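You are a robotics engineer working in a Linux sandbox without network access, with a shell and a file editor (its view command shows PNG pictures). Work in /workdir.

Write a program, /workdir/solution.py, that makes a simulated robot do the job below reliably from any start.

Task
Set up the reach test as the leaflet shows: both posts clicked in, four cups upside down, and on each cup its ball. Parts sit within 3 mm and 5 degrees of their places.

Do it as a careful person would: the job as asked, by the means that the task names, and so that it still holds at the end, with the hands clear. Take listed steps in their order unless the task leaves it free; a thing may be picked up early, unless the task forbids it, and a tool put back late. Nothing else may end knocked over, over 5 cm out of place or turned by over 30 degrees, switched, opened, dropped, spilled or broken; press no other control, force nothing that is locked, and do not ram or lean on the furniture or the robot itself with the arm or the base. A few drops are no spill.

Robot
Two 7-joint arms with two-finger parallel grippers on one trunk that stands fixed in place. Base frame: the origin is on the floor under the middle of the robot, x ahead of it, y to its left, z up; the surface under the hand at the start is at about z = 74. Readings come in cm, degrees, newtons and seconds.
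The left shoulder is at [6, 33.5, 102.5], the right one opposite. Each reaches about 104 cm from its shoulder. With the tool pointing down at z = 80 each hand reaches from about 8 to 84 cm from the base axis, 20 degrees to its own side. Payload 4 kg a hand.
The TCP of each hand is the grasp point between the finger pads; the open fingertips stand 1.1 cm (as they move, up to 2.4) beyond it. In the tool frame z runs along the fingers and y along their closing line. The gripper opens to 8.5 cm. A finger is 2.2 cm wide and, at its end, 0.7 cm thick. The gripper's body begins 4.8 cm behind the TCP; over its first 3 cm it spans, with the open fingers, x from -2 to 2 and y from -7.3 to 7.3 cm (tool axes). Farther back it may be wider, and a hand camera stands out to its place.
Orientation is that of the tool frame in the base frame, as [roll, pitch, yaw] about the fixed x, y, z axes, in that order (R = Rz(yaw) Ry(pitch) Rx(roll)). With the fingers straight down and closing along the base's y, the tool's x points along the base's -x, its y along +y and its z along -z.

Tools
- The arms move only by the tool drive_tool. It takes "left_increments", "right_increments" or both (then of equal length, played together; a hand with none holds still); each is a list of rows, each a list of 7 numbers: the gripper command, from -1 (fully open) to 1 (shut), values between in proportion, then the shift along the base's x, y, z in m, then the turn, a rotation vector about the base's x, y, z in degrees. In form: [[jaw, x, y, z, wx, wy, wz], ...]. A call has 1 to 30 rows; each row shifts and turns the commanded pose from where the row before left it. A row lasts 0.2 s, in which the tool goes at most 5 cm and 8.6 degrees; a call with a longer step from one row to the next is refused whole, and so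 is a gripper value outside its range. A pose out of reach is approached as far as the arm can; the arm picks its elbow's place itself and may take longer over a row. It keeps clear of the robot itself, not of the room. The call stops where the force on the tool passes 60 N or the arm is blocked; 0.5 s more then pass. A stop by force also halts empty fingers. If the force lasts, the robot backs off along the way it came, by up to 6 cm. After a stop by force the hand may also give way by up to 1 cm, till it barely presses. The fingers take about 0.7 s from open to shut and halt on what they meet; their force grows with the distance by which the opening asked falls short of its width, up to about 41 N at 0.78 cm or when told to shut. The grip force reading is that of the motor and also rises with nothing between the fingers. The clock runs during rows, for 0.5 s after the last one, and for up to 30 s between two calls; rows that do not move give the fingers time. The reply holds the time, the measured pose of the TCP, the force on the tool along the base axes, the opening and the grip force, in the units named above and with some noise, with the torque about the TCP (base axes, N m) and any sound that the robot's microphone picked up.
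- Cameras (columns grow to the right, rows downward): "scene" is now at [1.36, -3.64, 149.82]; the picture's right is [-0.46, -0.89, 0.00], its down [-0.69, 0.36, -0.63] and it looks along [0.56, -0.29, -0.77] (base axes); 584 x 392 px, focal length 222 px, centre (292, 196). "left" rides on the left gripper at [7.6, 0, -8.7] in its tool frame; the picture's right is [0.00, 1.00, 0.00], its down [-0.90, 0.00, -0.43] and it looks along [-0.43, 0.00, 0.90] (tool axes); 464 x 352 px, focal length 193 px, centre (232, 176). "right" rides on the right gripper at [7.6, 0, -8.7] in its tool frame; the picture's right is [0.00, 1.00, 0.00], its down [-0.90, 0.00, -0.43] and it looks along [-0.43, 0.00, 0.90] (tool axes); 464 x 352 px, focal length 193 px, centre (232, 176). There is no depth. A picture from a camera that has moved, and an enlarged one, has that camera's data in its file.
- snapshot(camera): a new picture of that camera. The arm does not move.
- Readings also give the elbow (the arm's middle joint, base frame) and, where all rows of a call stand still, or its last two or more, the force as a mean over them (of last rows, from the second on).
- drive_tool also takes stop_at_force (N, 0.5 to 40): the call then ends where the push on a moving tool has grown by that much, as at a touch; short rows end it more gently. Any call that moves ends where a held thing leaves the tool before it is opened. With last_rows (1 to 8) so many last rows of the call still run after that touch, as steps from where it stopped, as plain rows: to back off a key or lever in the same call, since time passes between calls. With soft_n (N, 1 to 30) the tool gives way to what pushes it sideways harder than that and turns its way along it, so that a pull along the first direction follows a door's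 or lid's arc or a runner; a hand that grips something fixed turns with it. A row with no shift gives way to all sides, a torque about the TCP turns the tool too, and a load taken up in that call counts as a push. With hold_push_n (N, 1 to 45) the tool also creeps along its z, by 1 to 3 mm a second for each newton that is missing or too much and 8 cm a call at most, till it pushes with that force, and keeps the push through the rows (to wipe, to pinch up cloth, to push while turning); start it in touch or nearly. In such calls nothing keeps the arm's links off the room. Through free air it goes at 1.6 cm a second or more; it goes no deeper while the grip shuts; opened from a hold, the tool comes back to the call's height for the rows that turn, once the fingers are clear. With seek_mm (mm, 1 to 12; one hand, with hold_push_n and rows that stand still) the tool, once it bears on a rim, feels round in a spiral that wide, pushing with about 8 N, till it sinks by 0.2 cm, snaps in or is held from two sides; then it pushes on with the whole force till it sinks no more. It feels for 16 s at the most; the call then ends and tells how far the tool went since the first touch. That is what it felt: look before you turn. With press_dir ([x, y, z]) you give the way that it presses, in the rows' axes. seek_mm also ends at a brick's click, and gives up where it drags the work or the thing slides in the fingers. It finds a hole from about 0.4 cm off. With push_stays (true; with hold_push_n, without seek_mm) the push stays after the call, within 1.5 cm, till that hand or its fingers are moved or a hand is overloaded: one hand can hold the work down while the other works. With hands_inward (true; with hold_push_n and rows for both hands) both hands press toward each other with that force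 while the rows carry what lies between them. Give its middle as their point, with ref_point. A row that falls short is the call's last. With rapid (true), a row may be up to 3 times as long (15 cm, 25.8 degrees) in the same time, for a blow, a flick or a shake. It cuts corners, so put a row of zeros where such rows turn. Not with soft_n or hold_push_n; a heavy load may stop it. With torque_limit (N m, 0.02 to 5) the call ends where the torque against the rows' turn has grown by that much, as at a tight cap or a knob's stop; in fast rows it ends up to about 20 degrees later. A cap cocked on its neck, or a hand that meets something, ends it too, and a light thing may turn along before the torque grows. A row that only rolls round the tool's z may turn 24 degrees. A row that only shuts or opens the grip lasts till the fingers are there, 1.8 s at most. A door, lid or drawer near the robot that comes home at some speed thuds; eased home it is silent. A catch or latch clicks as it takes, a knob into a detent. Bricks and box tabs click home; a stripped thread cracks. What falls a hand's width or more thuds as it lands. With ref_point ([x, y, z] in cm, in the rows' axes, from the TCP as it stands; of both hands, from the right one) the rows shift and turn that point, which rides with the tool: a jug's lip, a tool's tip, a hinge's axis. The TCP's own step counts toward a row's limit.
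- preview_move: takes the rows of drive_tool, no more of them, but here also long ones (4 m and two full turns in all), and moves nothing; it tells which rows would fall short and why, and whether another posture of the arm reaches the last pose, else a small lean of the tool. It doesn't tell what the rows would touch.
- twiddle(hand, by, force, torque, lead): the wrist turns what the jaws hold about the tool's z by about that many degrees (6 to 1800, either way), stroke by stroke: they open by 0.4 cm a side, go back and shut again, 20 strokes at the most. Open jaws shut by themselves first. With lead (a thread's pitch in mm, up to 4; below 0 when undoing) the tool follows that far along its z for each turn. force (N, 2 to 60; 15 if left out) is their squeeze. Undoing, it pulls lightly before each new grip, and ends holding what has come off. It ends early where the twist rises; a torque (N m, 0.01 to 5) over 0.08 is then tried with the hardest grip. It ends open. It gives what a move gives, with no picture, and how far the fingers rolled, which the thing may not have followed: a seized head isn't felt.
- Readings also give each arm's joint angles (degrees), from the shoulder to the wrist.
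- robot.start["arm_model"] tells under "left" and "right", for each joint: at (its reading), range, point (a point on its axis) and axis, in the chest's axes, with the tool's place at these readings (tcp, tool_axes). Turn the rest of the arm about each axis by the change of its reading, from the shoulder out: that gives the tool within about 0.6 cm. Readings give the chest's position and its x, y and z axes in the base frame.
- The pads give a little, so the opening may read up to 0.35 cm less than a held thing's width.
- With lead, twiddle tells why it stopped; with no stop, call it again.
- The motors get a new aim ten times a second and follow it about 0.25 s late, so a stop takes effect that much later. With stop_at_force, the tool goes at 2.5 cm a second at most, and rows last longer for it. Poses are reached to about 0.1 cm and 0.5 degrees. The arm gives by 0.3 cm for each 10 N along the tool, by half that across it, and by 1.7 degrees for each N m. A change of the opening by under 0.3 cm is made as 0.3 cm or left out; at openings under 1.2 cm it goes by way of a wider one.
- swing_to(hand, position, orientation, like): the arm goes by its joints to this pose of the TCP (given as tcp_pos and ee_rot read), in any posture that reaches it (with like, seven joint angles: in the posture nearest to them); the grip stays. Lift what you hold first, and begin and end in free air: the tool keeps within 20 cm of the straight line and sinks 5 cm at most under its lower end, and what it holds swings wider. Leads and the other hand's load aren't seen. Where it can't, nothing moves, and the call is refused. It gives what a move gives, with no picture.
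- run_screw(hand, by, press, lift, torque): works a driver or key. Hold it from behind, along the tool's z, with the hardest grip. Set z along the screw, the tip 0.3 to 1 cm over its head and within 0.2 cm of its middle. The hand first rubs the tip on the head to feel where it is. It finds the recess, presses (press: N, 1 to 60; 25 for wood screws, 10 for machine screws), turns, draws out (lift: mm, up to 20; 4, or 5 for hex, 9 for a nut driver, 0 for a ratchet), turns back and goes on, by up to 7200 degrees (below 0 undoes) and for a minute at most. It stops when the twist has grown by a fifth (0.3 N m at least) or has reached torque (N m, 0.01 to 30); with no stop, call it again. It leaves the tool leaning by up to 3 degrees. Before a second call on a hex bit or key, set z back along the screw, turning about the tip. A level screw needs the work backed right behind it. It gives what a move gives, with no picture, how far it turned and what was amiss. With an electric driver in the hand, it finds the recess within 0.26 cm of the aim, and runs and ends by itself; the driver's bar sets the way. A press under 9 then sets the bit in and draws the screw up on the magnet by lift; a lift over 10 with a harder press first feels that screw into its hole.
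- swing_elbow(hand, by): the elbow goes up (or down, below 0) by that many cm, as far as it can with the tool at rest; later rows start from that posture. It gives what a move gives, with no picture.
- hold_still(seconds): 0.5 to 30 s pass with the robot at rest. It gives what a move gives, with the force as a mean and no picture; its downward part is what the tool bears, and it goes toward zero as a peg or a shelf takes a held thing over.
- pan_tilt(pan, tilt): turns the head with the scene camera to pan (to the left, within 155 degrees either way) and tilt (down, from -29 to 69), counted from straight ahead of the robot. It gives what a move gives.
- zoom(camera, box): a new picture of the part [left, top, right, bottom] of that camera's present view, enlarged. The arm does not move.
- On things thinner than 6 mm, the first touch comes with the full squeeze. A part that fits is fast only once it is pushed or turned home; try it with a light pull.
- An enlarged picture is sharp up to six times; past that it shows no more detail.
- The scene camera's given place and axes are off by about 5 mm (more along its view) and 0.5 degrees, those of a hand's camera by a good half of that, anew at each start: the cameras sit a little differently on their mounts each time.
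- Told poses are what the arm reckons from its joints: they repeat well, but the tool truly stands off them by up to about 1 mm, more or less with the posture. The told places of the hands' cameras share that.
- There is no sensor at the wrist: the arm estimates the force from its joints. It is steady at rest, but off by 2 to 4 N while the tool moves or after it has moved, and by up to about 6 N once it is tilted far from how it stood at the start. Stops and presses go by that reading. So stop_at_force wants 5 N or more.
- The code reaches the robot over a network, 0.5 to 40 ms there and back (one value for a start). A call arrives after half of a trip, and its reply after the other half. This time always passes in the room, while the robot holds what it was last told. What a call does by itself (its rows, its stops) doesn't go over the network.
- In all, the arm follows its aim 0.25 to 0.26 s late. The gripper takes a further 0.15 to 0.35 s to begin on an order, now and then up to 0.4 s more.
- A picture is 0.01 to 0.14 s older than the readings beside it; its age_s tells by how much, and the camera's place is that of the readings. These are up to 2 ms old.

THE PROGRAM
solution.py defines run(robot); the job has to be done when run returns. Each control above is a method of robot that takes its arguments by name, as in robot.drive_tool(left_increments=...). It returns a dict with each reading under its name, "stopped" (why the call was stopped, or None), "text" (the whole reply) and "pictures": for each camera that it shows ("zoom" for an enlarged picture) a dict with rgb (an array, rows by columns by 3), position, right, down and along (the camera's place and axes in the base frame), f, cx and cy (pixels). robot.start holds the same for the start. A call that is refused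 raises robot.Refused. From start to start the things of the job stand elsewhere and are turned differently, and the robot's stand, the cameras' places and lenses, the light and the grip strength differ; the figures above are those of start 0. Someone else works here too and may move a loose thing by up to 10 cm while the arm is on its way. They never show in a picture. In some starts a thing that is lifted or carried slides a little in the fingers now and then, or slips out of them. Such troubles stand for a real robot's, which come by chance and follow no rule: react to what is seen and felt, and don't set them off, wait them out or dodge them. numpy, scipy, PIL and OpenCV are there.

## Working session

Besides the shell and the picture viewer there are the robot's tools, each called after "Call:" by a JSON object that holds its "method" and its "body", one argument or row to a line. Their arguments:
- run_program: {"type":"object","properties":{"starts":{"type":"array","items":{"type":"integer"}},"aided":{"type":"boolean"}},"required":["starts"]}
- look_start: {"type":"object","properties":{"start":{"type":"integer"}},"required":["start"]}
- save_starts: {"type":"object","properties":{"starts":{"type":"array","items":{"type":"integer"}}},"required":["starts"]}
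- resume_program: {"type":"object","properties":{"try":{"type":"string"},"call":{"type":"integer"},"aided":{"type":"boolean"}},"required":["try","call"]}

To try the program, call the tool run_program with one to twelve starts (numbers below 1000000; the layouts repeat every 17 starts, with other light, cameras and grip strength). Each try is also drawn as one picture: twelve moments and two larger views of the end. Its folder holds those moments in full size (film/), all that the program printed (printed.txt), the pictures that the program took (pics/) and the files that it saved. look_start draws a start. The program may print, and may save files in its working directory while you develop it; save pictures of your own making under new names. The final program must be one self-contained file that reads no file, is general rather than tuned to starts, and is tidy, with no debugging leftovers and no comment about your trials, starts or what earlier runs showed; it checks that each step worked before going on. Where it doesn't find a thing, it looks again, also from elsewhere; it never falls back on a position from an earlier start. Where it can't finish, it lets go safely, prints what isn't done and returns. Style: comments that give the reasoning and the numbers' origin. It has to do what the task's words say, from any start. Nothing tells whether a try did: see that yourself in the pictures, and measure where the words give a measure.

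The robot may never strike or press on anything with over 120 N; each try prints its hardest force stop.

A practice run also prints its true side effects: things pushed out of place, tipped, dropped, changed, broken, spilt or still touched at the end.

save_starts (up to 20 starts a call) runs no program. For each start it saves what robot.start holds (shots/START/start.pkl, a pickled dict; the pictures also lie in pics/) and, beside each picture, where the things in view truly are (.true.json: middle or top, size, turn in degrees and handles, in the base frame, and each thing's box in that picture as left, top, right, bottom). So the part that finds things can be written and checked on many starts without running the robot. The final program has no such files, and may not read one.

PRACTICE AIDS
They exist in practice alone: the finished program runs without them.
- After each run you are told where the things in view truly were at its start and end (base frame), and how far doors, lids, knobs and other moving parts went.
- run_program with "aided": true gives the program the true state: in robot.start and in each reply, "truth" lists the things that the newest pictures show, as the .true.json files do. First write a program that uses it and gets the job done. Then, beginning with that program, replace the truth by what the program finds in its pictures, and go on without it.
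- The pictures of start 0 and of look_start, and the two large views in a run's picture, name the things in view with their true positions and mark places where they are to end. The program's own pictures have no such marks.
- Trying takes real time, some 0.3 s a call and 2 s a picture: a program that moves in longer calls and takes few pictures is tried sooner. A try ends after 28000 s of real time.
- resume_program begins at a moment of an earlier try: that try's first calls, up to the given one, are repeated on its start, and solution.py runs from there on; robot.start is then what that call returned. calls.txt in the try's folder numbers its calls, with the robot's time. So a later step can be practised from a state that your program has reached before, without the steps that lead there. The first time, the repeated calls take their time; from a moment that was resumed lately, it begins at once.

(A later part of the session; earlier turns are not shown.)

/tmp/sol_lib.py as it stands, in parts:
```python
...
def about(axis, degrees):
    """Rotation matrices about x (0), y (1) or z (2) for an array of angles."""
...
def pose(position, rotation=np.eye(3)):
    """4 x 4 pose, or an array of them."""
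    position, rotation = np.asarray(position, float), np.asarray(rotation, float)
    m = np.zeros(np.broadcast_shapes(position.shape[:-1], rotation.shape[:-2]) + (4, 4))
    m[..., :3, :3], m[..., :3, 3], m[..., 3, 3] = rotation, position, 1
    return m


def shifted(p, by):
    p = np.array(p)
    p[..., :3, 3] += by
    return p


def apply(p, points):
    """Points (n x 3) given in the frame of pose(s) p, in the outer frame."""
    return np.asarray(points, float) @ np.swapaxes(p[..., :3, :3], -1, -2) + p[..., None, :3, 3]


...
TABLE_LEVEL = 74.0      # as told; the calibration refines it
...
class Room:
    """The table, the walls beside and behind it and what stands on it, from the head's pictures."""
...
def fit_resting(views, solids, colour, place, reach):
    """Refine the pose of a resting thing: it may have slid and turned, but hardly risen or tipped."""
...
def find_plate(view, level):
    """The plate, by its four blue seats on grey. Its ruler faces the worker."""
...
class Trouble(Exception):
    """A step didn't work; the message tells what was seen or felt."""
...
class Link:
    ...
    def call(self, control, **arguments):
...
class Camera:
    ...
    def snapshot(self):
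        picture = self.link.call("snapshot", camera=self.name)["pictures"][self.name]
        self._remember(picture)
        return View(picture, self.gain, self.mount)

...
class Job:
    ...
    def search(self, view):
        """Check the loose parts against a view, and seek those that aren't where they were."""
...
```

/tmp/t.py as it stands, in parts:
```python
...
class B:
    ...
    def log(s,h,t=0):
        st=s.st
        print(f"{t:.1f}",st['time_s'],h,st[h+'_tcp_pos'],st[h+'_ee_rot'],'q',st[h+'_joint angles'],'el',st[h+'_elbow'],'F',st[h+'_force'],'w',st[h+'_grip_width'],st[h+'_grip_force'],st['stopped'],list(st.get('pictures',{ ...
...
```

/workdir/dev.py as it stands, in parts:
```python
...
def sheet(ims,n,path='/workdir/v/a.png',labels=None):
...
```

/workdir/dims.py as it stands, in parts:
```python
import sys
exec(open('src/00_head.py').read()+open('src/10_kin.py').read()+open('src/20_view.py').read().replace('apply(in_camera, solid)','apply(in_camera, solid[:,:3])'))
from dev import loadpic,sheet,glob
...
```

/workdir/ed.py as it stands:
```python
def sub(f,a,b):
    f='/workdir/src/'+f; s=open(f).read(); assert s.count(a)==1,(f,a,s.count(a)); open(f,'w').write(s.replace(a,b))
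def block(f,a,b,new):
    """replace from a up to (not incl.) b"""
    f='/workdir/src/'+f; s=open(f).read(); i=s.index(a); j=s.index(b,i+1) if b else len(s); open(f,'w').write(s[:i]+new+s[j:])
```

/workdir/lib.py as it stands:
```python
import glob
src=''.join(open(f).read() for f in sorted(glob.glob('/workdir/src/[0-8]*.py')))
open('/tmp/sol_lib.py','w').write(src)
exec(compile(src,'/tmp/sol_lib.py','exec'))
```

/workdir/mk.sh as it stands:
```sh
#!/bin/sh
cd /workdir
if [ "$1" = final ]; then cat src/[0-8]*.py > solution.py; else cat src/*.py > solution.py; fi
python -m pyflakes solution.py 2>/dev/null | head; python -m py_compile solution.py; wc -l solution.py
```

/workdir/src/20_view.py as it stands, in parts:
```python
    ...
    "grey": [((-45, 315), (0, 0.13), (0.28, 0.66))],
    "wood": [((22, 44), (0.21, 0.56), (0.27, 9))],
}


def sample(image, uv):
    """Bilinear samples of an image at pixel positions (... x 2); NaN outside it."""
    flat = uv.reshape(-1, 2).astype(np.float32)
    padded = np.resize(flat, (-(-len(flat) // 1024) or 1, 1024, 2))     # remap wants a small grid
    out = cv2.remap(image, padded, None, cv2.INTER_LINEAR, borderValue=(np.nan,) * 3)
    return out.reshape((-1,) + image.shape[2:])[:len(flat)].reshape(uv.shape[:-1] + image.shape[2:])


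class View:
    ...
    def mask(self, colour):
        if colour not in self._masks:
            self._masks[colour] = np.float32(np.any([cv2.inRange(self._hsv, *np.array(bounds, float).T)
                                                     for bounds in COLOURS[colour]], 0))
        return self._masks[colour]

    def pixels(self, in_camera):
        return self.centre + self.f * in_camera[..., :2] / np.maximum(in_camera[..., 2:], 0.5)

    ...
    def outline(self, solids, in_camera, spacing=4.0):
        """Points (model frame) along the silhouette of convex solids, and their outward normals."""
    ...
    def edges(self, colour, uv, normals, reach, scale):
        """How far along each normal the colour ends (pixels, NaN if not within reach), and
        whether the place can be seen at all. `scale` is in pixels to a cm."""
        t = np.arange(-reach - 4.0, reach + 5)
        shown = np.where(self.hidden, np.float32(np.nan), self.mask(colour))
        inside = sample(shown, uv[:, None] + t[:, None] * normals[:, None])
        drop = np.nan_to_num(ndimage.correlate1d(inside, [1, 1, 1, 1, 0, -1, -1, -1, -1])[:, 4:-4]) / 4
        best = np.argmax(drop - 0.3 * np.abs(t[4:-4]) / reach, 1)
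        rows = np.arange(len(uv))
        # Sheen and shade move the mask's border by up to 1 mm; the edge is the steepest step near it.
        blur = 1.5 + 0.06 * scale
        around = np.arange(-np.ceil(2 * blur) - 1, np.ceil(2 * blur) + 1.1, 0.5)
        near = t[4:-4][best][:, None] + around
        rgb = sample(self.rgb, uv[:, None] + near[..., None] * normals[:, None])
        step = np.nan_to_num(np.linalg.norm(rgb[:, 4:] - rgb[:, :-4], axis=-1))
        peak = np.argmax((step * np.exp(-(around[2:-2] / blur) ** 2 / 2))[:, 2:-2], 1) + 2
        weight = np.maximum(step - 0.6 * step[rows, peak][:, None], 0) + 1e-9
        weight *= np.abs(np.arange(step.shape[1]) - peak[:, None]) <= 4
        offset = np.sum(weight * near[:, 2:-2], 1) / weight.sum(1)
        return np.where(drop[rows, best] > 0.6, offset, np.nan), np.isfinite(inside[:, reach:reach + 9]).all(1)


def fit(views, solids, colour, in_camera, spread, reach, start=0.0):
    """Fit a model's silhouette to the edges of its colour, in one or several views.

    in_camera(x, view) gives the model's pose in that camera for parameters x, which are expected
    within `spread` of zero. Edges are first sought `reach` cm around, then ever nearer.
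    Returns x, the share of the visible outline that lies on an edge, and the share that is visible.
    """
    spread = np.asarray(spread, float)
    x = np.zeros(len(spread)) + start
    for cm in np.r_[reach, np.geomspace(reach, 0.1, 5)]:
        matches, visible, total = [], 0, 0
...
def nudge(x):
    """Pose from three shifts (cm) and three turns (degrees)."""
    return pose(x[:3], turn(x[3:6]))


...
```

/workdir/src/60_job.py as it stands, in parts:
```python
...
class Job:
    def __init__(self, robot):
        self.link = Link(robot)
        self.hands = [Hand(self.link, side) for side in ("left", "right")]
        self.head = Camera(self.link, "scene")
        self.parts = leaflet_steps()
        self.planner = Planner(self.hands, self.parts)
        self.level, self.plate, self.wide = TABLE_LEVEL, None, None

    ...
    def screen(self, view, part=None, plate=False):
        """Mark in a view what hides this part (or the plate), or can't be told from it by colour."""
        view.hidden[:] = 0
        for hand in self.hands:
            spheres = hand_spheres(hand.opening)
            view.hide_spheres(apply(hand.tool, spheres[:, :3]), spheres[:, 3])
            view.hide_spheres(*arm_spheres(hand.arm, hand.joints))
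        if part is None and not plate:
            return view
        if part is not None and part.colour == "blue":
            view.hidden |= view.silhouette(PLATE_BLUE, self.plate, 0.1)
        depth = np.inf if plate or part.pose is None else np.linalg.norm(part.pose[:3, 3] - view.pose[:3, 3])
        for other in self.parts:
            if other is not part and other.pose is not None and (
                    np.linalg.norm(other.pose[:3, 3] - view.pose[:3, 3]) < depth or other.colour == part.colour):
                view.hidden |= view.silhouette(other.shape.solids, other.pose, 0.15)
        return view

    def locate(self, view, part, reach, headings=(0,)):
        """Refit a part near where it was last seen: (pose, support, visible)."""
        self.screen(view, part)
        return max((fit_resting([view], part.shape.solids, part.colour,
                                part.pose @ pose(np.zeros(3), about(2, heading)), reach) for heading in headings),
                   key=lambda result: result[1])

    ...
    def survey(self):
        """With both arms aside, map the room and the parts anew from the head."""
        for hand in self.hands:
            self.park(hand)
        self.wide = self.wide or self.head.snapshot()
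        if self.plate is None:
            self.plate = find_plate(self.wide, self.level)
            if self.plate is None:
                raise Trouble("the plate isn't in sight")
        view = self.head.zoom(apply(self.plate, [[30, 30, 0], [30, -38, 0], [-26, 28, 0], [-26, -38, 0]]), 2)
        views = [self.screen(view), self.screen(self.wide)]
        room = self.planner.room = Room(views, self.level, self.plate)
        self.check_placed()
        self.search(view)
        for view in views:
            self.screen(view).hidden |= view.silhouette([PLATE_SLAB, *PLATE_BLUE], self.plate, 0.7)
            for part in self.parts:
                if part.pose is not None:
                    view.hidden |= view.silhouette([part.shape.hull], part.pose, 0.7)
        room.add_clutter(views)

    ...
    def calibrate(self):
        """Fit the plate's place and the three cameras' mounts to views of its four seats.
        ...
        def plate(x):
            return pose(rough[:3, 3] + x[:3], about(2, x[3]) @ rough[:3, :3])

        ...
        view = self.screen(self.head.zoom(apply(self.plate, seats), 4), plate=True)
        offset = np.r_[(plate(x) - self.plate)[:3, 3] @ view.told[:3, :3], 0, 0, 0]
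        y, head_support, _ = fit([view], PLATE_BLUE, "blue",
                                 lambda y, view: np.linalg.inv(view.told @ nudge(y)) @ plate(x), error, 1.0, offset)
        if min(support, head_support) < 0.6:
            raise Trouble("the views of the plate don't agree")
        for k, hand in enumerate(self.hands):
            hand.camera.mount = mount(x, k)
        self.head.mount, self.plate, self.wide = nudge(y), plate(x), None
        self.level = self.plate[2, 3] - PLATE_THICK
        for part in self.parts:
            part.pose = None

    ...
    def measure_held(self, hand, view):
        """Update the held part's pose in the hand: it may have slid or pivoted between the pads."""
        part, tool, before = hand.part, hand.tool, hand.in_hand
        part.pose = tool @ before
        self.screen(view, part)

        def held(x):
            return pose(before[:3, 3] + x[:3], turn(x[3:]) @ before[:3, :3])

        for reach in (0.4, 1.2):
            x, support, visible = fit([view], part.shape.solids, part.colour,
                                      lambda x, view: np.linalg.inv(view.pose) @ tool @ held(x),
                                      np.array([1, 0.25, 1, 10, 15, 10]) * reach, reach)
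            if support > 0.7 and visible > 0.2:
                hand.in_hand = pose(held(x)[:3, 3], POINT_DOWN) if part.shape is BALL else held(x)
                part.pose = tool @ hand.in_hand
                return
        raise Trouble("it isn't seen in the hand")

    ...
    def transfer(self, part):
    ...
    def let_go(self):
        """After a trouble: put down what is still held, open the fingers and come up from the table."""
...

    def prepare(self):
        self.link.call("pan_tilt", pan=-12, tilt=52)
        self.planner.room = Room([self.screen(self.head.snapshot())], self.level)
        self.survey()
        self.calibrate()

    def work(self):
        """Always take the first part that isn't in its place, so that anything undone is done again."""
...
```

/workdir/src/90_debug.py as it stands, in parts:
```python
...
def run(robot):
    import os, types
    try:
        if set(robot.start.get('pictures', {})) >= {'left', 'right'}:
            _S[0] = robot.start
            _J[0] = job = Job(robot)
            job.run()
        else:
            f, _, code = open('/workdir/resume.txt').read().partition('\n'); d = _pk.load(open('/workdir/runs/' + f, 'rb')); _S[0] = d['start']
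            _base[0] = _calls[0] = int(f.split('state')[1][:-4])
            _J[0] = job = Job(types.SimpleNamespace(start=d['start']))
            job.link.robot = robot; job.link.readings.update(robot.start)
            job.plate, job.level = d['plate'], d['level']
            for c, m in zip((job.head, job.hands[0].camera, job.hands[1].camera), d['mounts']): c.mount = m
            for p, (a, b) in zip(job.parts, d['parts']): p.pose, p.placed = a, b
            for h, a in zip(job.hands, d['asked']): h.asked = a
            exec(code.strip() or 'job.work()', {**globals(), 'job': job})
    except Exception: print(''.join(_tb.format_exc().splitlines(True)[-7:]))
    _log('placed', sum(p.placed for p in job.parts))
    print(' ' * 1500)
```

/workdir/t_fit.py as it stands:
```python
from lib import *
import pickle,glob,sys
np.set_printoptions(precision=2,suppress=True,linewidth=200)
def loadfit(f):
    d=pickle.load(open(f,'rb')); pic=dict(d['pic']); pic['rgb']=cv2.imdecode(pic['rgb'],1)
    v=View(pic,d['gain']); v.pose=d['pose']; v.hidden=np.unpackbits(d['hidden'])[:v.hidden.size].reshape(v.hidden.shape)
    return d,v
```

```bash
cd /workdir; python - <<'E'
from ed import *
sub('20_view.py','''    "wood": [((22, 44), (0.21, 0.56), (0.27, 9))],
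}
''','''    "wood": [((22, 44), (0.21, 0.56), (0.27, 9))],
}


def alike(colour):
    """The colours that a part's rim may show: in the light from the wood, pink turns red."""
    return ("pink", "red") if colour in ("pink", "red") else (colour,)
''')
sub('20_view.py','np.float32(np.nan), self.mask(colour))','np.float32(np.nan), np.max([self.mask(c) for c in alike(colour)], 0))')
sub('60_job.py','''            if other is not part and other.pose is not None and (
                    np.linalg.norm(other.pose[:3, 3] - view.pose[:3, 3]) < depth or other.colour == part.colour):
''','''            if other is not part and other.pose is not None and (
                    np.linalg.norm(other.pose[:3, 3] - view.pose[:3, 3]) < depth
                    or other.colour in alike(part.colour)):
''')
sub('60_job.py','''        self.screen(view, part)

        def held(x):''','''        self.screen(view, part)
        flattened = np.diag([1, 1 if part.shape.kind == "post" else hand.opening / part.shape.width, 1, 1])

        def held(x):''')
sub('60_job.py','np.linalg.inv(view.pose) @ tool @ held(x),','np.linalg.inv(view.pose) @ tool @ flattened @ held(x),')
sub('60_job.py','''        self.wide = self.wide or self.head.snapshot()
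        if self.plate is None:
            self.plate = find_plate(self.wide, self.level)
            if self.plate is None:
                raise Trouble("the plate isn't in sight")
''','''        self.wide = self.wide or self.head.snapshot()
        if not self.calibrated:
            self.plate = find_plate(self.wide, self.level)
            if self.plate is None:
                raise Trouble("the plate isn't in sight")
''')
sub('60_job.py','self.level, self.plate, self.wide = TABLE_LEVEL, None, None','self.level, self.plate, self.wide, self.calibrated = TABLE_LEVEL, None, None, False')
sub('60_job.py','self.head.mount, self.plate, self.wide = nudge(y), plate(x), None','self.head.mount, self.plate, self.wide, self.calibrated = nudge(y), plate(x), None, True')
block('60_job.py','    def prepare(self):',None,'''    def prepare(self, attempt):
        """Face the table, a little differently at each attempt, then find the plate and calibrate."""
        self.link.call("pan_tilt", pan=-12 + (0, 12, -12)[attempt % 3], tilt=52)
        self.wide = None
        self.planner.room = Room([self.screen(self.head.snapshot())], self.level)
        self.survey()
        self.calibrate()

    def run(self):
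        """Always take the first part that isn't in its place, so that anything undone is done again."""
        tries = dict.fromkeys([None, *self.parts], 0)
        while max(tries.values()) < 8:
            part = None
            try:
                if not self.calibrated:
                    self.prepare(tries[None])
                self.survey()
                part = next((part for part in self.parts if not part.placed), None)
                if part is None:
                    print("The reach test is set up.")
                    return
                self.transfer(part)
            except Trouble as trouble:
                print(f"{part.name.capitalize() if part else 'Looking round'}: {trouble}.")
                self.let_go()
            tries[part] += 1
        print("Not done:", ", ".join(part.name for part in self.parts if not part.placed) or "the last check")


def run(robot):
    Job(robot).run()
''')
sub('90_debug.py',"'job.work()'","'job.run()'")
sub('90_debug.py',"job.plate, job.level = d['plate'], d['level']","job.plate, job.level, job.calibrated = d['plate'], d['level'], True")
E
./mk.sh
```

```text
1470 solution.py
```

Call:
{"method": "run_program", "body": {
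  "starts": [1,2,3,4,5,6]
}}

```text
start 1: the program ran to its end; ended at 654 s after 416 calls; force stops 0; side effects: none; picture: runs/023_start1/film.png
truly, at the start (base frame, cm): target cup middle [53.4, -0.3, 76.2], turned 87.0 degrees; target ball middle [46.9, -28.7, 76.0], turned -156.0 degrees; target cup middle [74.3, 4.6, 76.2], turned 65.0 degrees; target ball middle [46.4, -9.9, 76.0], turned -173.0 degrees; target cup middle [61.1, 4.5, 76.2], turned 90.0 degrees; target ball middle [70.8, -44.2, 76.0], turned 80.0 degrees; target cup middle [63.3, 14.6, 76.2], turned 112.0 degrees; target ball middle [36.6, -31.2, 76.0], turned 83.0 degrees; short post middle [73.9, -4.0, 76.6], turned -145.0 degrees; tall post middle [69.7, -27.5, 75.9], turned -145.0 degrees; gripper finger middle [54.1, 24.0, 75.8], turned -90.0 degrees; gripper finger middle [58.9, 24.0, 75.8], turned -90.0 degrees; finger stand middle [56.5, 24.5, 74.7], turned -90.0 degrees; ball holder middle [64.0, -35.5, 74.5], turned -90.0 degrees; joint pin middle [53.9, 33.5, 74.8], turned -90.0 degrees; joint pin middle [53.9, 38.5, 74.8], turned -90.0 degrees
truly, at the end (base frame, cm): target cup middle [57.9, -8.2, 77.4], turned -56.0 degrees; target ball middle [46.9, -28.7, 76.0], turned -156.0 degrees; target cup middle [64.4, -13.3, 81.8], turned 99.0 degrees; target ball middle [64.4, -13.3, 86.0], turned 176.0 degrees; target cup middle [57.8, -18.5, 77.4], turned 73.0 degrees; target ball middle [70.8, -44.2, 76.0], turned 80.0 degrees; target cup middle [64.5, -23.8, 85.2], turned -31.0 degrees; short post middle [64.4, -13.4, 77.8], turned 89.0 degrees; tall post middle [64.4, -23.8, 79.5], turned 90.0 degrees; ball holder middle [64.0, -35.5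, 74.5], turned -90.0 degrees; gripper finger middle [54.1, 24.0, 75.8], turned -90.0 degrees; joint pin middle [53.9, 33.5, 74.8], turned -90.0 degrees; joint pin middle [53.9, 38.5, 74.8], turned -90.0 degrees; gripper finger middle [58.9, 24.0, 75.8], turned -90.0 degrees; small servo middle [53.0, 43.5, 75.2], turned -90.0 degrees; finger stand middle [56.5, 24.5, 74.7], turned -90.0 degrees
3] tilt 0 seated=True cost 4.7 right [ 46.86 -27.93  77.24] roll -91 lean 30 sw 0 (0.9)
[403 645s] way right [ 46.86 -27.93  83.24] roll -91 lean 30 sw 0 legs 1 (0.0)
[405 645s]   fit#128 approach white x=[ 0.   -0.07 -0.04 -0.01 -0.01  1.27] sup=0.53 vis=1.00
[406 645s] best_picking white ball at [ 46.86 -28.6   76.13] tilt 0 seated=True cost 4.7 right [ 46.86 -27.96  77.24] roll -90 lean 30 sw 0 (0.9)
[407 647s] way right [ 46.86 -27.96  83.24] roll -90 lean 30 sw 0 legs 1 (0.0)
[409 648s]   fit#129 approach white x=[-0.04 -0.   -0.04  0.08  0.01  2.96] sup=0.53 vis=1.00
[410 648s] best_picking white ball at [ 46.83 -28.57  76.12] tilt 0 seated=True cost 4.7 right [ 46.8  -27.93  77.23] roll -88 lean 30 sw 0 (0.8)
[411 650s] way right [ 46.8  -27.93  83.23] roll -88 lean 30 sw 0 legs 1 (0.0)
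[413 650s]   fit#130 approach white x=[ 0.01 -0.01 -0.    0.03 -0.05  0.22] sup=0.49 vis=1.00
White ball: it isn't seen in one place twice.
Not done: white ball, yellow ball
[416 654s] placed 8

start 2: the program ran to its end; ended at 724 s after 427 calls; force stops 0; side effects: none; picture: runs/023_start2/film.png
truly, at the start (base frame, cm): target cup middle [36.9, -0.8, 76.2], turned 86.0 degrees; target ball middle [70.0, -32.4, 76.0], turned 178.0 degrees; target cup middle [64.3, 15.1, 76.2], turned 108.0 degrees; target ball middle [50.1, -41.0, 76.0], turned 65.0 degrees; target cup middle [59.5, 4.8, 76.2], turned 94.0 degrees; target ball middle [61.5, -45.3, 76.0], turned -167.0 degrees; target cup middle [52.3, 10.9, 76.2], turned 88.0 degrees; target ball middle [43.1, -37.2, 76.0], turned -76.0 degrees; short post middle [69.3, -0.7, 76.6], turned -74.0 degrees; tall post middle [40.4, -11.7, 75.9], turned -29.0 degrees; ball holder middle [50.6, -26.2, 74.5], turned -93.0 degrees; gripper finger middle [49.1, 29.0, 75.8], turned -90.0 degrees; gripper finger middle [53.9, 29.0, 75.8], turned -90.0 degrees; finger stand middle [51.5, 29.5, 74.7], turned -90.0 degrees; joint pin middle [48.9, 38.5, 74.8], turned -90.0 degrees; joint pin middle [48.9, 43.5, 74.8], turned -90.0 degrees
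truly, at the end (base frame, cm): 
sn't between the fingers.
[416 706s] way right [ 52.   -34.   113.97] roll -60 lean -0 sw 0 legs 1 (0.0)
[419 709s]   fit#144 check_placed pink x=[ 0.03  0.    0.01  0.01 -0.01 -0.57] sup=0.94 vis=1.00
[419 709s]   fit#145 check_placed blue x=[-0.18 -0.02 -0.   -0.    0.    0.17] sup=1.00 vis=0.84
[419 709s]   fit#146 check_placed purple x=[-0.1  -0.04  0.   -0.06  0.05 -1.09] sup=0.85 vis=1.00
[419 709s]   fit#147 check_placed red x=[-0.12 -0.07  0.    0.02  0.04 -6.5 ] sup=0.95 vis=1.00
[419 709s] best_picking white ball at [ 70.02 -32.45  75.97] tilt 0 seated=True cost 5.0 right [ 70.05 -31.81  77.08] roll -93 lean 30 sw 0 (0.9)
[420 712s] way right [ 70.05 -31.81  83.08] roll -93 lean 30 sw 0 legs 1 (0.0)
[422 716s]   fit#148 approach white x=[-0.16 -0.5  -0.27  1.17  0.97  0.35] sup=0.76 vis=1.00
[425 720s]   fit#149 pick white x=[ 0.54 -0.53  0.05 -0.02  0.03  0.15] sup=0.08 vis=0.99
White ball: it isn't between the fingers.
Not done: white ball, yellow ball
[427 724s] placed 8

start 3: the program ran to its end; ended at 637 s after 436 calls; force stops 0; side effects: none; picture: runs/023_start3/film.png
truly, at the start (base frame, cm): target cup middle [52.9, -0.5, 76.2], turned 106.0 degrees; target ball middle [81.7, -14.1, 76.0], turned -72.0 degrees; target cup middle [74.4, 9.4, 76.2], turned 116.0 degrees; target ball middle [42.5, -43.7, 76.0], turned 178.0 degrees; target cup middle [67.0, 4.8, 76.2], turned 92.0 degrees; target ball middle [70.9, -3.4, 76.0], turned 157.0 degrees; target cup middle [51.6, 8.4, 76.2], turned 106.0 degrees; target ball middle [71.4, -45.6, 76.0], turned 179.0 degrees; short post middle [51.8, -12.7, 76.6], turned 20.0 degrees; tall post middle [75.8, -22.3, 75.9], turned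 -159.0 degrees; gripper finger middle [54.1, 23.9, 75.8], turned -90.0 degrees; gripper finger middle [58.9, 23.9, 75.8], turned -90.0 degrees; finger stand middle [56.5, 24.5, 74.7], turned -90.0 degrees; joint pin middle [54.0, 33.5, 74.8], turned -90.0 degrees; joint pin middle [54.0, 38.5, 74.8], turned -90.0 degrees; gripper palm middle [73.5, 22.6, 76.3], turned -90.0 degrees
truly, at the end (base frame, cm): target cup middle [57.7, -8.1, 77.4], turned 114.0 degrees; target ball middle [81.7, -14.1, 76.0], turned -72.0 degrees; target cup middle [64.3, -13.3, 81.8], turned 155.0 degrees; target ball middle [64.2, -13.4, 86.0], turned 22.0 degrees; target cup middle [57.9, -18.7, 77.4], turned 159.0 degrees; target ball middle [70.9, -3.4, 76.0], turned 157.0 degrees; target cup middle [64.4, -23.7, 85.2], turned -55.0 degrees; target ball middle [64.3, -23.8, 89.4], turned -172.0 degrees; short post middle [64.4, -13.4, 77.8], turned 0.0 degrees; tall post middle [64.4, -23.8, 79.5], turned 90.0 degrees; reach test leaflet middle [93.1, -19.3, 87.3], turned -90.0 degrees; ball holder middle [64.0, -35.5, 74.5], turned -90.0 degrees; gripper finger middle [54.1, 23.9, 75.8], turned -90.0 degrees; joint pin middle [54.0, 33.5, 74.8], turned -90.0 degrees; gripper palm middle [73.5, 22.6, 76.3], turned -90.0 degrees; joint pin middle [54.0, 38.5, 74.8], turned -90.0 degrees
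5] tilt 0 seated=True cost 7.3 right [ 81.43 -13.84  77.27] roll 4 lean 30 sw -15 (0.3)
[419 618s] way right [ 81.43 -13.84  83.27] roll 4 lean 30 sw -15 legs 3 (0.3)
[423 622s]   fit#136 approach white x=[ 0.22  0.01 -0.07 -0.03  0.06  0.49] sup=0.40 vis=1.00
[424 622s] best_picking white ball at [ 82.14 -13.72  76.15] tilt 0 seated=True cost 7.4 right [ 81.5  -13.72  77.26] roll 0 lean 30 sw -15 (0.3)
[425 624s] way right [ 81.5  -13.72  83.26] roll 0 lean 30 sw -15 legs 2 (0.4)
[428 628s]   fit#137 approach white x=[ 0.04 -0.13 -0.05 -0.1  -0.11  3.07] sup=0.43 vis=1.00
[429 628s] best_picking white ball at [ 82.14 -13.79  76.15] tilt 0 seated=True cost 7.3 right [ 81.5  -13.84  77.26] roll 4 lean 30 sw -15 (0.3)
[430 629s] way right [ 81.5  -13.84  83.26] roll 4 lean 30 sw -15 legs 2 (0.4)
[433 633s]   fit#138 approach white x=[ 0.08  0.02 -0.02 -0.    0.15  5.03] sup=0.44 vis=1.00
White ball: it isn't seen in one place twice.
Not done: white ball, yellow ball
[436 637s] placed 8

start 4: the program ran to its end; ended at 800 s after 463 calls; force stops 0; side effects: none; picture: runs/023_start4/film.png
truly, at the start (base frame, cm): target cup middle [38.7, -1.3, 76.2], turned 63.0 degrees; target ball middle [65.2, -2.4, 76.0], turned 110.0 degrees; target cup middle [68.5, 10.0, 76.2], turned 86.0 degrees; target ball middle [72.9, -39.0, 76.0], turned 103.0 degrees; target cup middle [59.4, 11.2, 76.2], turned 98.0 degrees; target ball middle [37.0, -33.6, 76.0], turned 53.0 degrees; target cup middle [50.1, 9.9, 76.2], turned 92.0 degrees; target ball middle [45.6, -24.0, 76.0], turned -161.0 degrees; short post middle [47.8, -1.5, 76.6], turned 169.0 degrees; tall post middle [65.8, -14.2, 75.9], turned 95.0 degrees; gripper finger middle [49.1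, 29.0, 75.8], turned -90.0 degrees; gripper finger middle [53.9, 29.0, 75.8], turned -90.0 degrees; finger stand middle [51.5, 29.5, 74.7], turned -90.0 degrees; ball holder middle [59.0, -30.5, 74.5], turned -90.0 degrees; joint pin middle [48.9, 38.5, 74.8], turned -90.0 degrees; gripper palm middle [68.5, 27.7, 76.3], turned -90.0 degrees
truly, at the end (base frame, cm): target cup middle [52.8, -3.1, 77.4], turned 89.0 degrees; target ball middle [32.1, 0.0, 76.0], turned -32.0 degrees; target cup middle [59.4, -8.2, 81.8], turned 0.0 degrees; target ball middle [59.3, -8.1, 86.0], turned 124.0 degrees; target cup middle [52.8, -13.6, 77.4], turned 175.0 degrees; target ball middle [37.0, -33.6, 76.0], turned 53.0 degrees; target cup middle [59.4, -18.7, 85.2], turned 28.0 degrees; target ball middle [59.4, -18.7, 89.4], turned -124.0 degrees; short post middle [59.4, -8.4, 77.8], turned 89.0 degrees; tall post middle [59.4, -18.8, 79.5], turned 90.0 degrees; gripper finger middle [49.1, 29.0, 75.8], turned -90.0 degrees; finger stand middle [51.5, 29.5, 74.7], turned -90.0 degrees; gripper finger middle [53.9, 29.0, 75.8], turned -90.0 degrees; ball holder middle [59.0, -30.5, 74.5], turned -90.0 degrees; joint pin middle [48.9, 38.5, 74.8], turned -90.0 degrees
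ball: it isn't between the fingers.
[450 769s] way left [ 52.    34.   114.04] roll 60 lean -0 sw 0 legs 2 (0.0)
[454 779s]   fit#148 check_placed pink x=[-0.02  0.03  0.01  0.01 -0.    0.19] sup=1.00 vis=1.00
[454 779s]   fit#149 check_placed blue x=[-0.08  0.26 -0.   -0.    0.01 -1.35] sup=1.00 vis=0.86
[454 779s]   fit#150 check_placed purple x=[-0.07 -0.03  0.    0.08  0.09 -1.47] sup=0.94 vis=1.00
[454 779s]   fit#151 check_placed red x=[-0.    0.09  0.01  0.09  0.14 -1.81] sup=0.95 vis=1.00
[454 779s] best_picking white ball at [32.02  0.01 76.05] tilt 30 seated=True cost 4.4 left [32.44  0.51 77.16] roll -143 lean 29 sw 0 (1.7)
[455 783s] way left [32.44  0.51 83.16] roll -143 lean 29 sw 0 legs 2 (0.0)
[458 792s]   fit#152 approach white x=[-0.01  0.01  0.02  0.05 -0.01  0.13] sup=0.66 vis=1.00
[461 796s]   fit#153 pick white x=[-0.1  -0.07 -0.02 -0.06 -0.03  6.67] sup=0.27 vis=1.00
White ball: it isn't between the fingers.
Not done: white ball, yellow ball
[463 800s] placed 8

start 5: the program ran to its end; ended at 809 s after 423 calls; force stops 0; side effects: none; picture: runs/023_start5/film.png
truly, at the start (base frame, cm): target cup middle [52.0, 6.1, 76.2], turned 83.0 degrees; target ball middle [70.4, -16.1, 76.0], turned 55.0 degrees; target cup middle [63.7, 15.6, 76.2], turned 58.0 degrees; target ball middle [45.2, -15.5, 76.0], turned -105.0 degrees; target cup middle [63.3, 7.8, 76.2], turned 92.0 degrees; target ball middle [71.7, -38.8, 76.0], turned 48.0 degrees; target cup middle [42.3, 6.3, 76.2], turned 78.0 degrees; target ball middle [68.9, -22.8, 76.0], turned 10.0 degrees; short post middle [67.5, -2.1, 76.6], turned -107.0 degrees; tall post middle [44.2, -6.7, 75.9], turned -160.0 degrees; gripper finger middle [49.1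, 28.9, 75.8], turned -90.0 degrees; gripper finger middle [53.9, 28.9, 75.8], turned -90.0 degrees; finger stand middle [51.5, 29.5, 74.7], turned -90.0 degrees; ball holder middle [59.0, -30.5, 74.5], turned -90.0 degrees; gripper palm middle [68.5, 27.6, 76.3], turned -90.0 degrees; joint pin middle [49.0, 38.5, 74.8], turned -90.0 degrees
truly, at the end (base frame, cm): target cup middle [52.8, -3.3, 77.4], turned 101.0 degrees; target ball middle [70.4, -16.1, 76.0], turned 55.0 degrees; target cup middle [59.5, -8.5, 81.8], turned 49.0 degrees; target ball middle [59.4, -8.6, 86.0], turned -177.0 degrees; target cup middle [52.8, -13.7, 77.4], turned 165.0 degrees; target ball middle [71.7, -38.8, 76.0], turned 48.0 degrees; target cup middle [59.4, -18.7, 85.2], turned -156.0 degrees; target ball middle [59.4, -18.8, 89.4], turned -151.0 degrees; short post middle [59.4, -8.4, 77.8], turned 180.0 degrees; tall post middle [59.4, -18.8, 79.5], turned 90.0 degrees; reach test leaflet middle [86.8, -6.3, 87.3], turned -90.0 degrees; ball holder middle [59.0, -30.5, 74.5], turned -90.0 degrees; gripper finger middle [53.9, 28.9, 75.8], turned -90.0 degrees; gripper finger middle [49.1, 28.9, 75.8], turned -90.0 degrees; joint pin middle [49.0, 38.5, 74.8], turned -90.0 degrees; finger stand middle [51.5, 29.5, 74.7], turned -90.0 degrees
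 check_placed purple x=[-0.05 -0.04  0.01 -0.01  0.11 -2.94] sup=0.92 vis=1.00
[406 773s]   fit#117 check_placed red x=[-0.05 -0.13  0.01 -0.03  0.1   0.74] sup=0.95 vis=1.00
[406 773s] best_picking white ball at [ 70.52 -16.11  76.  ] tilt 0 seated=True cost 5.5 right [ 70.55 -16.76  77.11] roll 93 lean 30 sw 15 (1.1)
[407 776s] way right [ 70.55 -16.76  83.11] roll 93 lean 30 sw 15 legs 3 (0.0)
[411 788s]   fit#118 approach white x=[-0.01  0.05 -0.01  0.04 -0.07 -0.24] sup=0.54 vis=1.00
[412 788s] best_picking white ball at [ 70.48 -16.06  76.01] tilt 0 seated=True cost 5.5 right [ 70.32 -15.44  77.12] roll -75 lean 30 sw 0 (0.8)
[413 790s] way right [ 70.32 -15.44  83.12] roll -75 lean 30 sw 0 legs 4 (0.1)
[418 802s]   fit#119 approach white x=[-0.02 -0.02  0.03  0.02 -0.03 -1.52] sup=0.67 vis=1.00
[421 805s]   fit#120 pick white x=[ 0.7  -0.31  0.04 -0.02  0.08  1.13] sup=0.13 vis=0.93
White ball: it isn't between the fingers.
Not done: white ball, yellow ball
[423 809s] placed 8

start 6: the program ran to its end; ended at 808 s after 441 calls; force stops 0; side effects: none; picture: runs/023_start6/film.png
truly, at the start (base frame, cm): target cup middle [48.9, 6.3, 76.2], turned 89.0 degrees; target ball middle [46.0, -42.0, 76.0], turned -109.0 degrees; target cup middle [57.4, 13.0, 76.2], turned 103.0 degrees; target ball middle [66.0, -25.2, 76.0], turned 42.0 degrees; target cup middle [69.6, -4.1, 76.2], turned 88.0 degrees; target ball middle [59.7, -39.4, 76.0], turned 72.0 degrees; target cup middle [45.2, 16.6, 76.2], turned 74.0 degrees; target ball middle [43.0, -12.9, 76.0], turned 18.0 degrees; short post middle [70.5, -17.0, 76.6], turned 56.0 degrees; tall post middle [70.0, 8.1, 75.9], turned 135.0 degrees; gripper finger middle [53.9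, 28.9, 75.8], turned -90.0 degrees; gripper finger middle [49.1, 28.9, 75.8], turned -90.0 degrees; finger stand middle [51.5, 29.5, 74.7], turned -90.0 degrees; gripper palm middle [68.5, 27.6, 76.3], turned -90.0 degrees; joint pin middle [49.0, 38.5, 74.8], turned -90.0 degrees; ball holder middle [59.0, -30.5, 74.5], turned -90.0 degrees
truly, at the end (base frame, cm): target cup middle [52.8, -3.2, 77.4], turned 78.0 degrees; target ball middle [46.0, -42.0, 76.0], turned -109.0 degrees; target cup middle [59.3, -8.4, 81.8], turned 157.0 degrees; target ball middle [59.4, -8.4, 86.0], turned -94.0 degrees; target cup middle [52.8, -13.6, 77.4], turned 157.0 degrees; target ball middle [59.7, -39.4, 76.0], turned 72.0 degrees; target cup middle [59.4, -18.8, 85.2], turned 139.0 degrees; target ball middle [59.5, -18.9, 89.4], turned -9.0 degrees; tall post middle [59.4, -18.8, 79.5], turned 90.0 degrees; ball holder middle [59.0, -30.5, 74.5], turned -90.0 degrees; gripper finger middle [53.9, 28.9, 75.8], turned -90.0 degrees; gripper finger middle [49.1, 28.9, 75.8], turned -90.0 degrees; joint pin middle [49.0, 38.5, 74.8], turned -90.0 degrees; finger stand middle [51.5, 29.5, 74.7], turned -90.0 degrees; joint pin middle [49.0, 43.5, 74.8], turned -90.0 degrees; upper arm link middle [70.0, 52.9, 81.2], turned -90.0 degrees
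't between the fingers.
[430 788s] way right [ 52.   -34.   114.13] roll -60 lean -0 sw 0 legs 1 (0.0)
[433 792s]   fit#139 check_placed pink x=[ 0.08 -0.12  0.01 -0.   -0.    0.61] sup=0.94 vis=1.00
[433 792s]   fit#140 check_placed blue x=[ 0.03 -0.02  0.   -0.01 -0.    0.22] sup=1.00 vis=0.86
[433 792s]   fit#141 check_placed purple x=[ 0.01  0.01  0.01 -0.03  0.11 -3.31] sup=0.94 vis=1.00
[433 792s]   fit#142 check_placed red x=[-0.03  0.03  0.01 -0.08  0.14 -1.23] sup=0.90 vis=1.00
[433 792s] best_picking white ball at [ 46.03 -41.83  76.14] tilt 1 seated=True cost 4.7 right [ 46.16 -41.19  77.25] roll -101 lean 30 sw 0 (0.9)
[434 795s] way right [ 46.16 -41.19  83.25] roll -101 lean 30 sw 0 legs 1 (0.0)
[436 800s]   fit#143 approach white x=[ 0.01  0.02 -0.01  0.04  0.06 -1.29] sup=0.69 vis=1.00
[439 804s]   fit#144 pick white x=[ 0.05 -0.36  0.1   0.03  0.01 -0.83] sup=0.09 vis=1.00
White ball: it isn't between the fingers.
Not done: white ball, yellow ball
[441 808s] placed 8
```

```bash
cd /workdir; cat > sel.py <<'E'
import sys,glob,re
from dev import *
# usage: sel.py runglob regex max_per_run ncols scale  -> sheet of fit overlays whose log line matches
ims=[];labs=[]
for run in sorted(glob.glob('runs/'+sys.argv[1])):
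    L=[l for l in open(run+'/printed.txt') if 'fit#' in l and re.search(sys.argv[2],l)][:int(sys.argv[3])]
    for l in L:
        n=int(re.search(r'fit#(\d+)',l)[1]); f=glob.glob(f'{run}/f{n:03d}_*.jpg')[0]
        im=np.array(Image.open(f).convert('RGB')); s=float(sys.argv[5])*464/im.shape[1]
        ims.append(cv2.resize(im,None,fx=s,fy=s,interpolation=cv2.INTER_AREA)); labs.append(run.split('start')[1]+':'+os.path.basename(f)[1:-4]+' '+re.search(r'sup=(\S+)',l)[1])
sheet(ims,int(sys.argv[4]),labels=labs)
E
python sel.py '023*' '(approach|pick) white' 3 6 0.62
```

```text
(no output)
```

View /workdir/v/a.png

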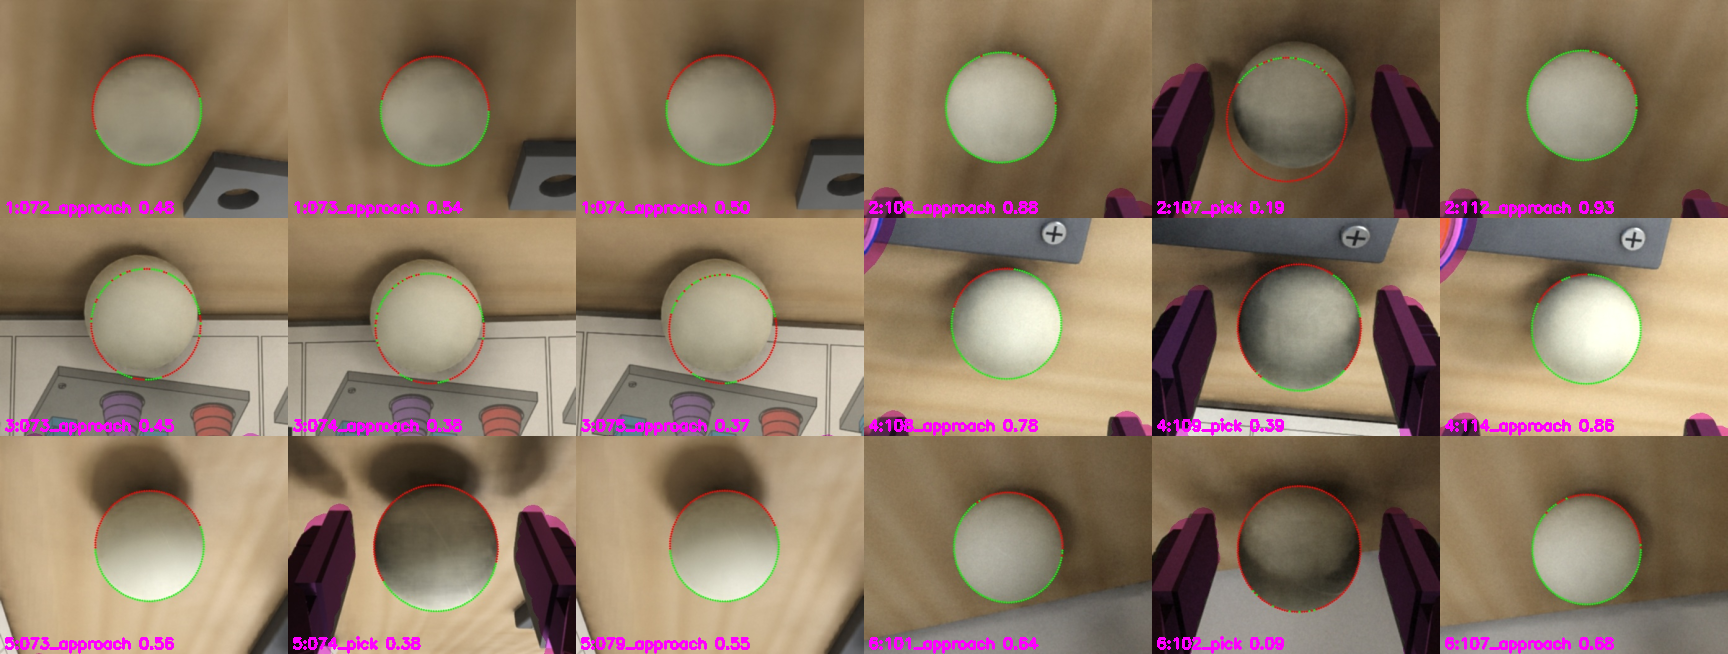

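```bash
cd /workdir; python - <<'E'
from ed import *
sub('20_view.py','''        whether the place can be seen at all. `scale` is in pixels to a cm."""
''','''        whether the place can be seen at all. `scale` is in pixels to a cm."""
        if colour == "white":
            return self.rim(uv, normals, reach)
''')
sub('20_view.py','''

def fit(views,''','''
    def rim(self, uv, normals, reach):
        """As edges(), for a white ball, which takes on the hue and the shade of all around it: the
        whole outline is shifted and grown till it meets the most sharp steps of any colour."""
        t = np.arange(-reach - 8.0, reach + 9)
        spots = uv[:, None] + t[:, None] * normals[:, None]
        hidden = ~(sample(np.float32(self.hidden), spots) == 0)
        rgb = np.log(np.nan_to_num(sample(self.rgb, spots)) + 0.05)
        step = np.linalg.norm(ndimage.gaussian_filter(rgb, (0.7, 0.7, 0), order=(0, 1, 0)), axis=-1)
        # Against the steps around it, grain and soft shadows count about 1, a rim 2 to 4.
        sharp = step / (ndimage.uniform_filter1d(step, 17) + 0.002)
        sharp[ndimage.maximum_filter1d(hidden, 5)] = 0
        side, rows = np.linspace(-reach, reach, min(2 * reach + 1, 41)), np.arange(len(uv))
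        moves = np.array([m for m in product(side, side, side[np.abs(side) <= reach / 4]) if np.hypot(*m[:2]) <= reach])
        at = np.clip(np.rint(moves @ np.c_[normals, np.ones(len(uv))].T), -reach, reach).astype(int) + reach + 8
        near = at[np.minimum(sharp, 2.5)[rows, at].sum(1).argmax()][:, None] + np.arange(-3, 4)
        peak = near[rows, sharp[rows[:, None], near].argmax(1)]
        before, top, after = (step[rows, peak + k] for k in (-1, 0, 1))
        offset = t[peak] + np.clip((after - before) / np.maximum(4 * top - 2 * before - 2 * after, 1e-9), -1, 1)
        return np.where(sharp[rows, peak] > 1.6, offset, np.nan), ~hidden[:, reach + 4:reach + 13].any(1)


def fit(views,''')
E
cat > t_white.py <<'E'
from t_fit import *
import re,os
from dev import sheet
import time
def overlay(view,solids,pl,colour):
    im=np.uint8(np.clip(view.rgb*255,0,255)); p,n=view.outline(solids,pl); uv=view.pixels(apply(pl,p)); off,seen=view.edges(colour,uv,n,5,view.f/pl[2,3])
    for (u,w),o in zip(uv,off): cv2.circle(im,(int(u*16),int(w*16)),16,(0,255,0) if abs(o)<max(1.2,.09*view.f/pl[2,3]) else (255,0,0),-1,cv2.LINE_AA,4)
    return im
if __name__=='__main__':
  ims=[];labs=[];rng=np.random.default_rng(0); neg=[]
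  for run in sorted(glob.glob('runs/'+sys.argv[1])):
    L=[l for l in open(run+'/printed.txt') if 'fit#' in l and re.search(sys.argv[2],l)][:int(sys.argv[3])]
    for l in L:
        n=int(re.search(r'fit#(\d+)',l)[1]); d,v=loadfit(f'{run}/f{n:03d}.pkl'); P=v.pose@d['first']; t=time.time()
        p,s,vis=fit_resting([v],d['solids'],'white',P,0.8); t=time.time()-t
        o=[]
        for k in range(4):
            q,s2,_=fit_resting([v],d['solids'],'white',shifted(p,about(2,90*k+20)@[0.65,0,0]),0.8); o.append(np.linalg.norm((q-p)[:3,3]))
        ng=[fit_resting([v],d['solids'],'white',shifted(p,about(2,90*k+20)@[2.5,0,0]),0.8)[1] for k in range(4)]
        print(run[-1],n,d['who'],p[:3,3],f'sup {s:.2f} vis {vis:.2f} t {t:.2f} restart',np.array(o),'neg',np.array(ng))
        im=overlay(v,d['solids'],np.linalg.inv(v.pose)@p,'white'); sc=290/im.shape[1]; ims.append(cv2.resize(im,None,fx=sc,fy=sc,interpolation=cv2.INTER_AREA)); labs.append(f'{run[-1]}:{n} {s:.2f}')
  sheet(ims,6,labels=labs)
E
python t_white.py '023*' '(approach|pick) white' 3
```

```text
1 72 approach [ 46.87 -28.62  76.13] sup 1.00 vis 1.00 t 0.14 restart [0. 0. 0. 0.] neg [0.1  0.11 0.1  0.21]
1 73 approach [ 46.84 -28.56  76.13] sup 0.97 vis 1.00 t 0.10 restart [0. 0. 0. 0.] neg [0.15 0.11 0.02 0.24]
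1 74 approach [ 46.86 -28.56  76.13] sup 0.99 vis 1.00 t 0.11 restart [0. 0. 0. 0.] neg [0.11 0.08 0.08 0.24]
2 106 approach [ 70.01 -32.43  76.06] sup 1.00 vis 1.00 t 0.11 restart [0.   0.   0.01 0.  ] neg [0.19 0.31 0.31 0.26]
2 107 pick [ 70.04 -32.41  76.01] sup 0.94 vis 1.00 t 0.12 restart [0. 0. 0. 0.] neg [0.37 0.96 0.36 0.32]
2 112 approach [ 70.03 -32.41  76.05] sup 1.00 vis 1.00 t 0.11 restart [0. 0. 0. 0.] neg [0.27 0.28 0.33 0.35]
3 73 approach [ 81.57 -14.01  76.12] sup 0.92 vis 1.00 t 0.11 restart [0. 0. 0. 0.] neg [0.92 0.21 0.24 0.5 ]
3 74 approach [ 81.55 -13.99  76.07] sup 0.91 vis 1.00 t 0.11 restart [0. 0. 0. 0.] neg [0.21 0.17 0.22 0.29]
3 75 approach [ 81.57 -13.99  76.09] sup 0.91 vis 1.00 t 0.12 restart [0. 0. 0. 0.] neg [0.22 0.22 0.91 0.24]
4 108 approach [65.15 -2.47 76.03] sup 1.00 vis 1.00 t 0.11 restart [0. 0. 0. 0.] neg [1.   0.25 0.43 0.21]
4 109 pick [65.21 -2.38 75.96] sup 0.99 vis 1.00 t 0.13 restart [0. 0. 0. 0.] neg [0.99 0.46 0.98 0.44]
4 114 approach [65.19 -2.42 76.06] sup 1.00 vis 1.00 t 0.11 restart [0. 0. 0. 0.] neg [0.15 0.29 0.3  0.31]
5 73 approach [ 70.48 -16.12  75.98] sup 1.00 vis 1.00 t 0.11 restart [0. 0. 0. 0.] neg [0.1  0.03 0.1  0.08]
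5 74 pick [ 70.49 -16.04  75.96] sup 0.97 vis 1.00 t 0.13 restart [0.   0.01 0.   0.  ] neg [0.18 0.97 0.16 0.45]
5 79 approach [ 70.47 -16.11  75.95] sup 0.98 vis 1.00 t 0.12 restart [0. 0. 0. 0.] neg [0.1  0.03 0.1  0.08]
6 101 approach [ 46.06 -41.77  76.14] sup 1.00 vis 1.00 t 0.12 restart [0. 0. 0. 0.] neg [0.36 0.41 0.24 0.32]
6 102 pick [ 46.03 -41.8   76.09] sup 0.97 vis 1.00 t 0.14 restart [0. 0. 0. 0.] neg [0.54 0.38 0.32 0.36]
6 107 approach [ 46.05 -41.75  76.16] sup 1.00 vis 1.00 t 0.12 restart [0. 0. 0. 0.] neg [0.41 0.38 0.32 0.39]
```

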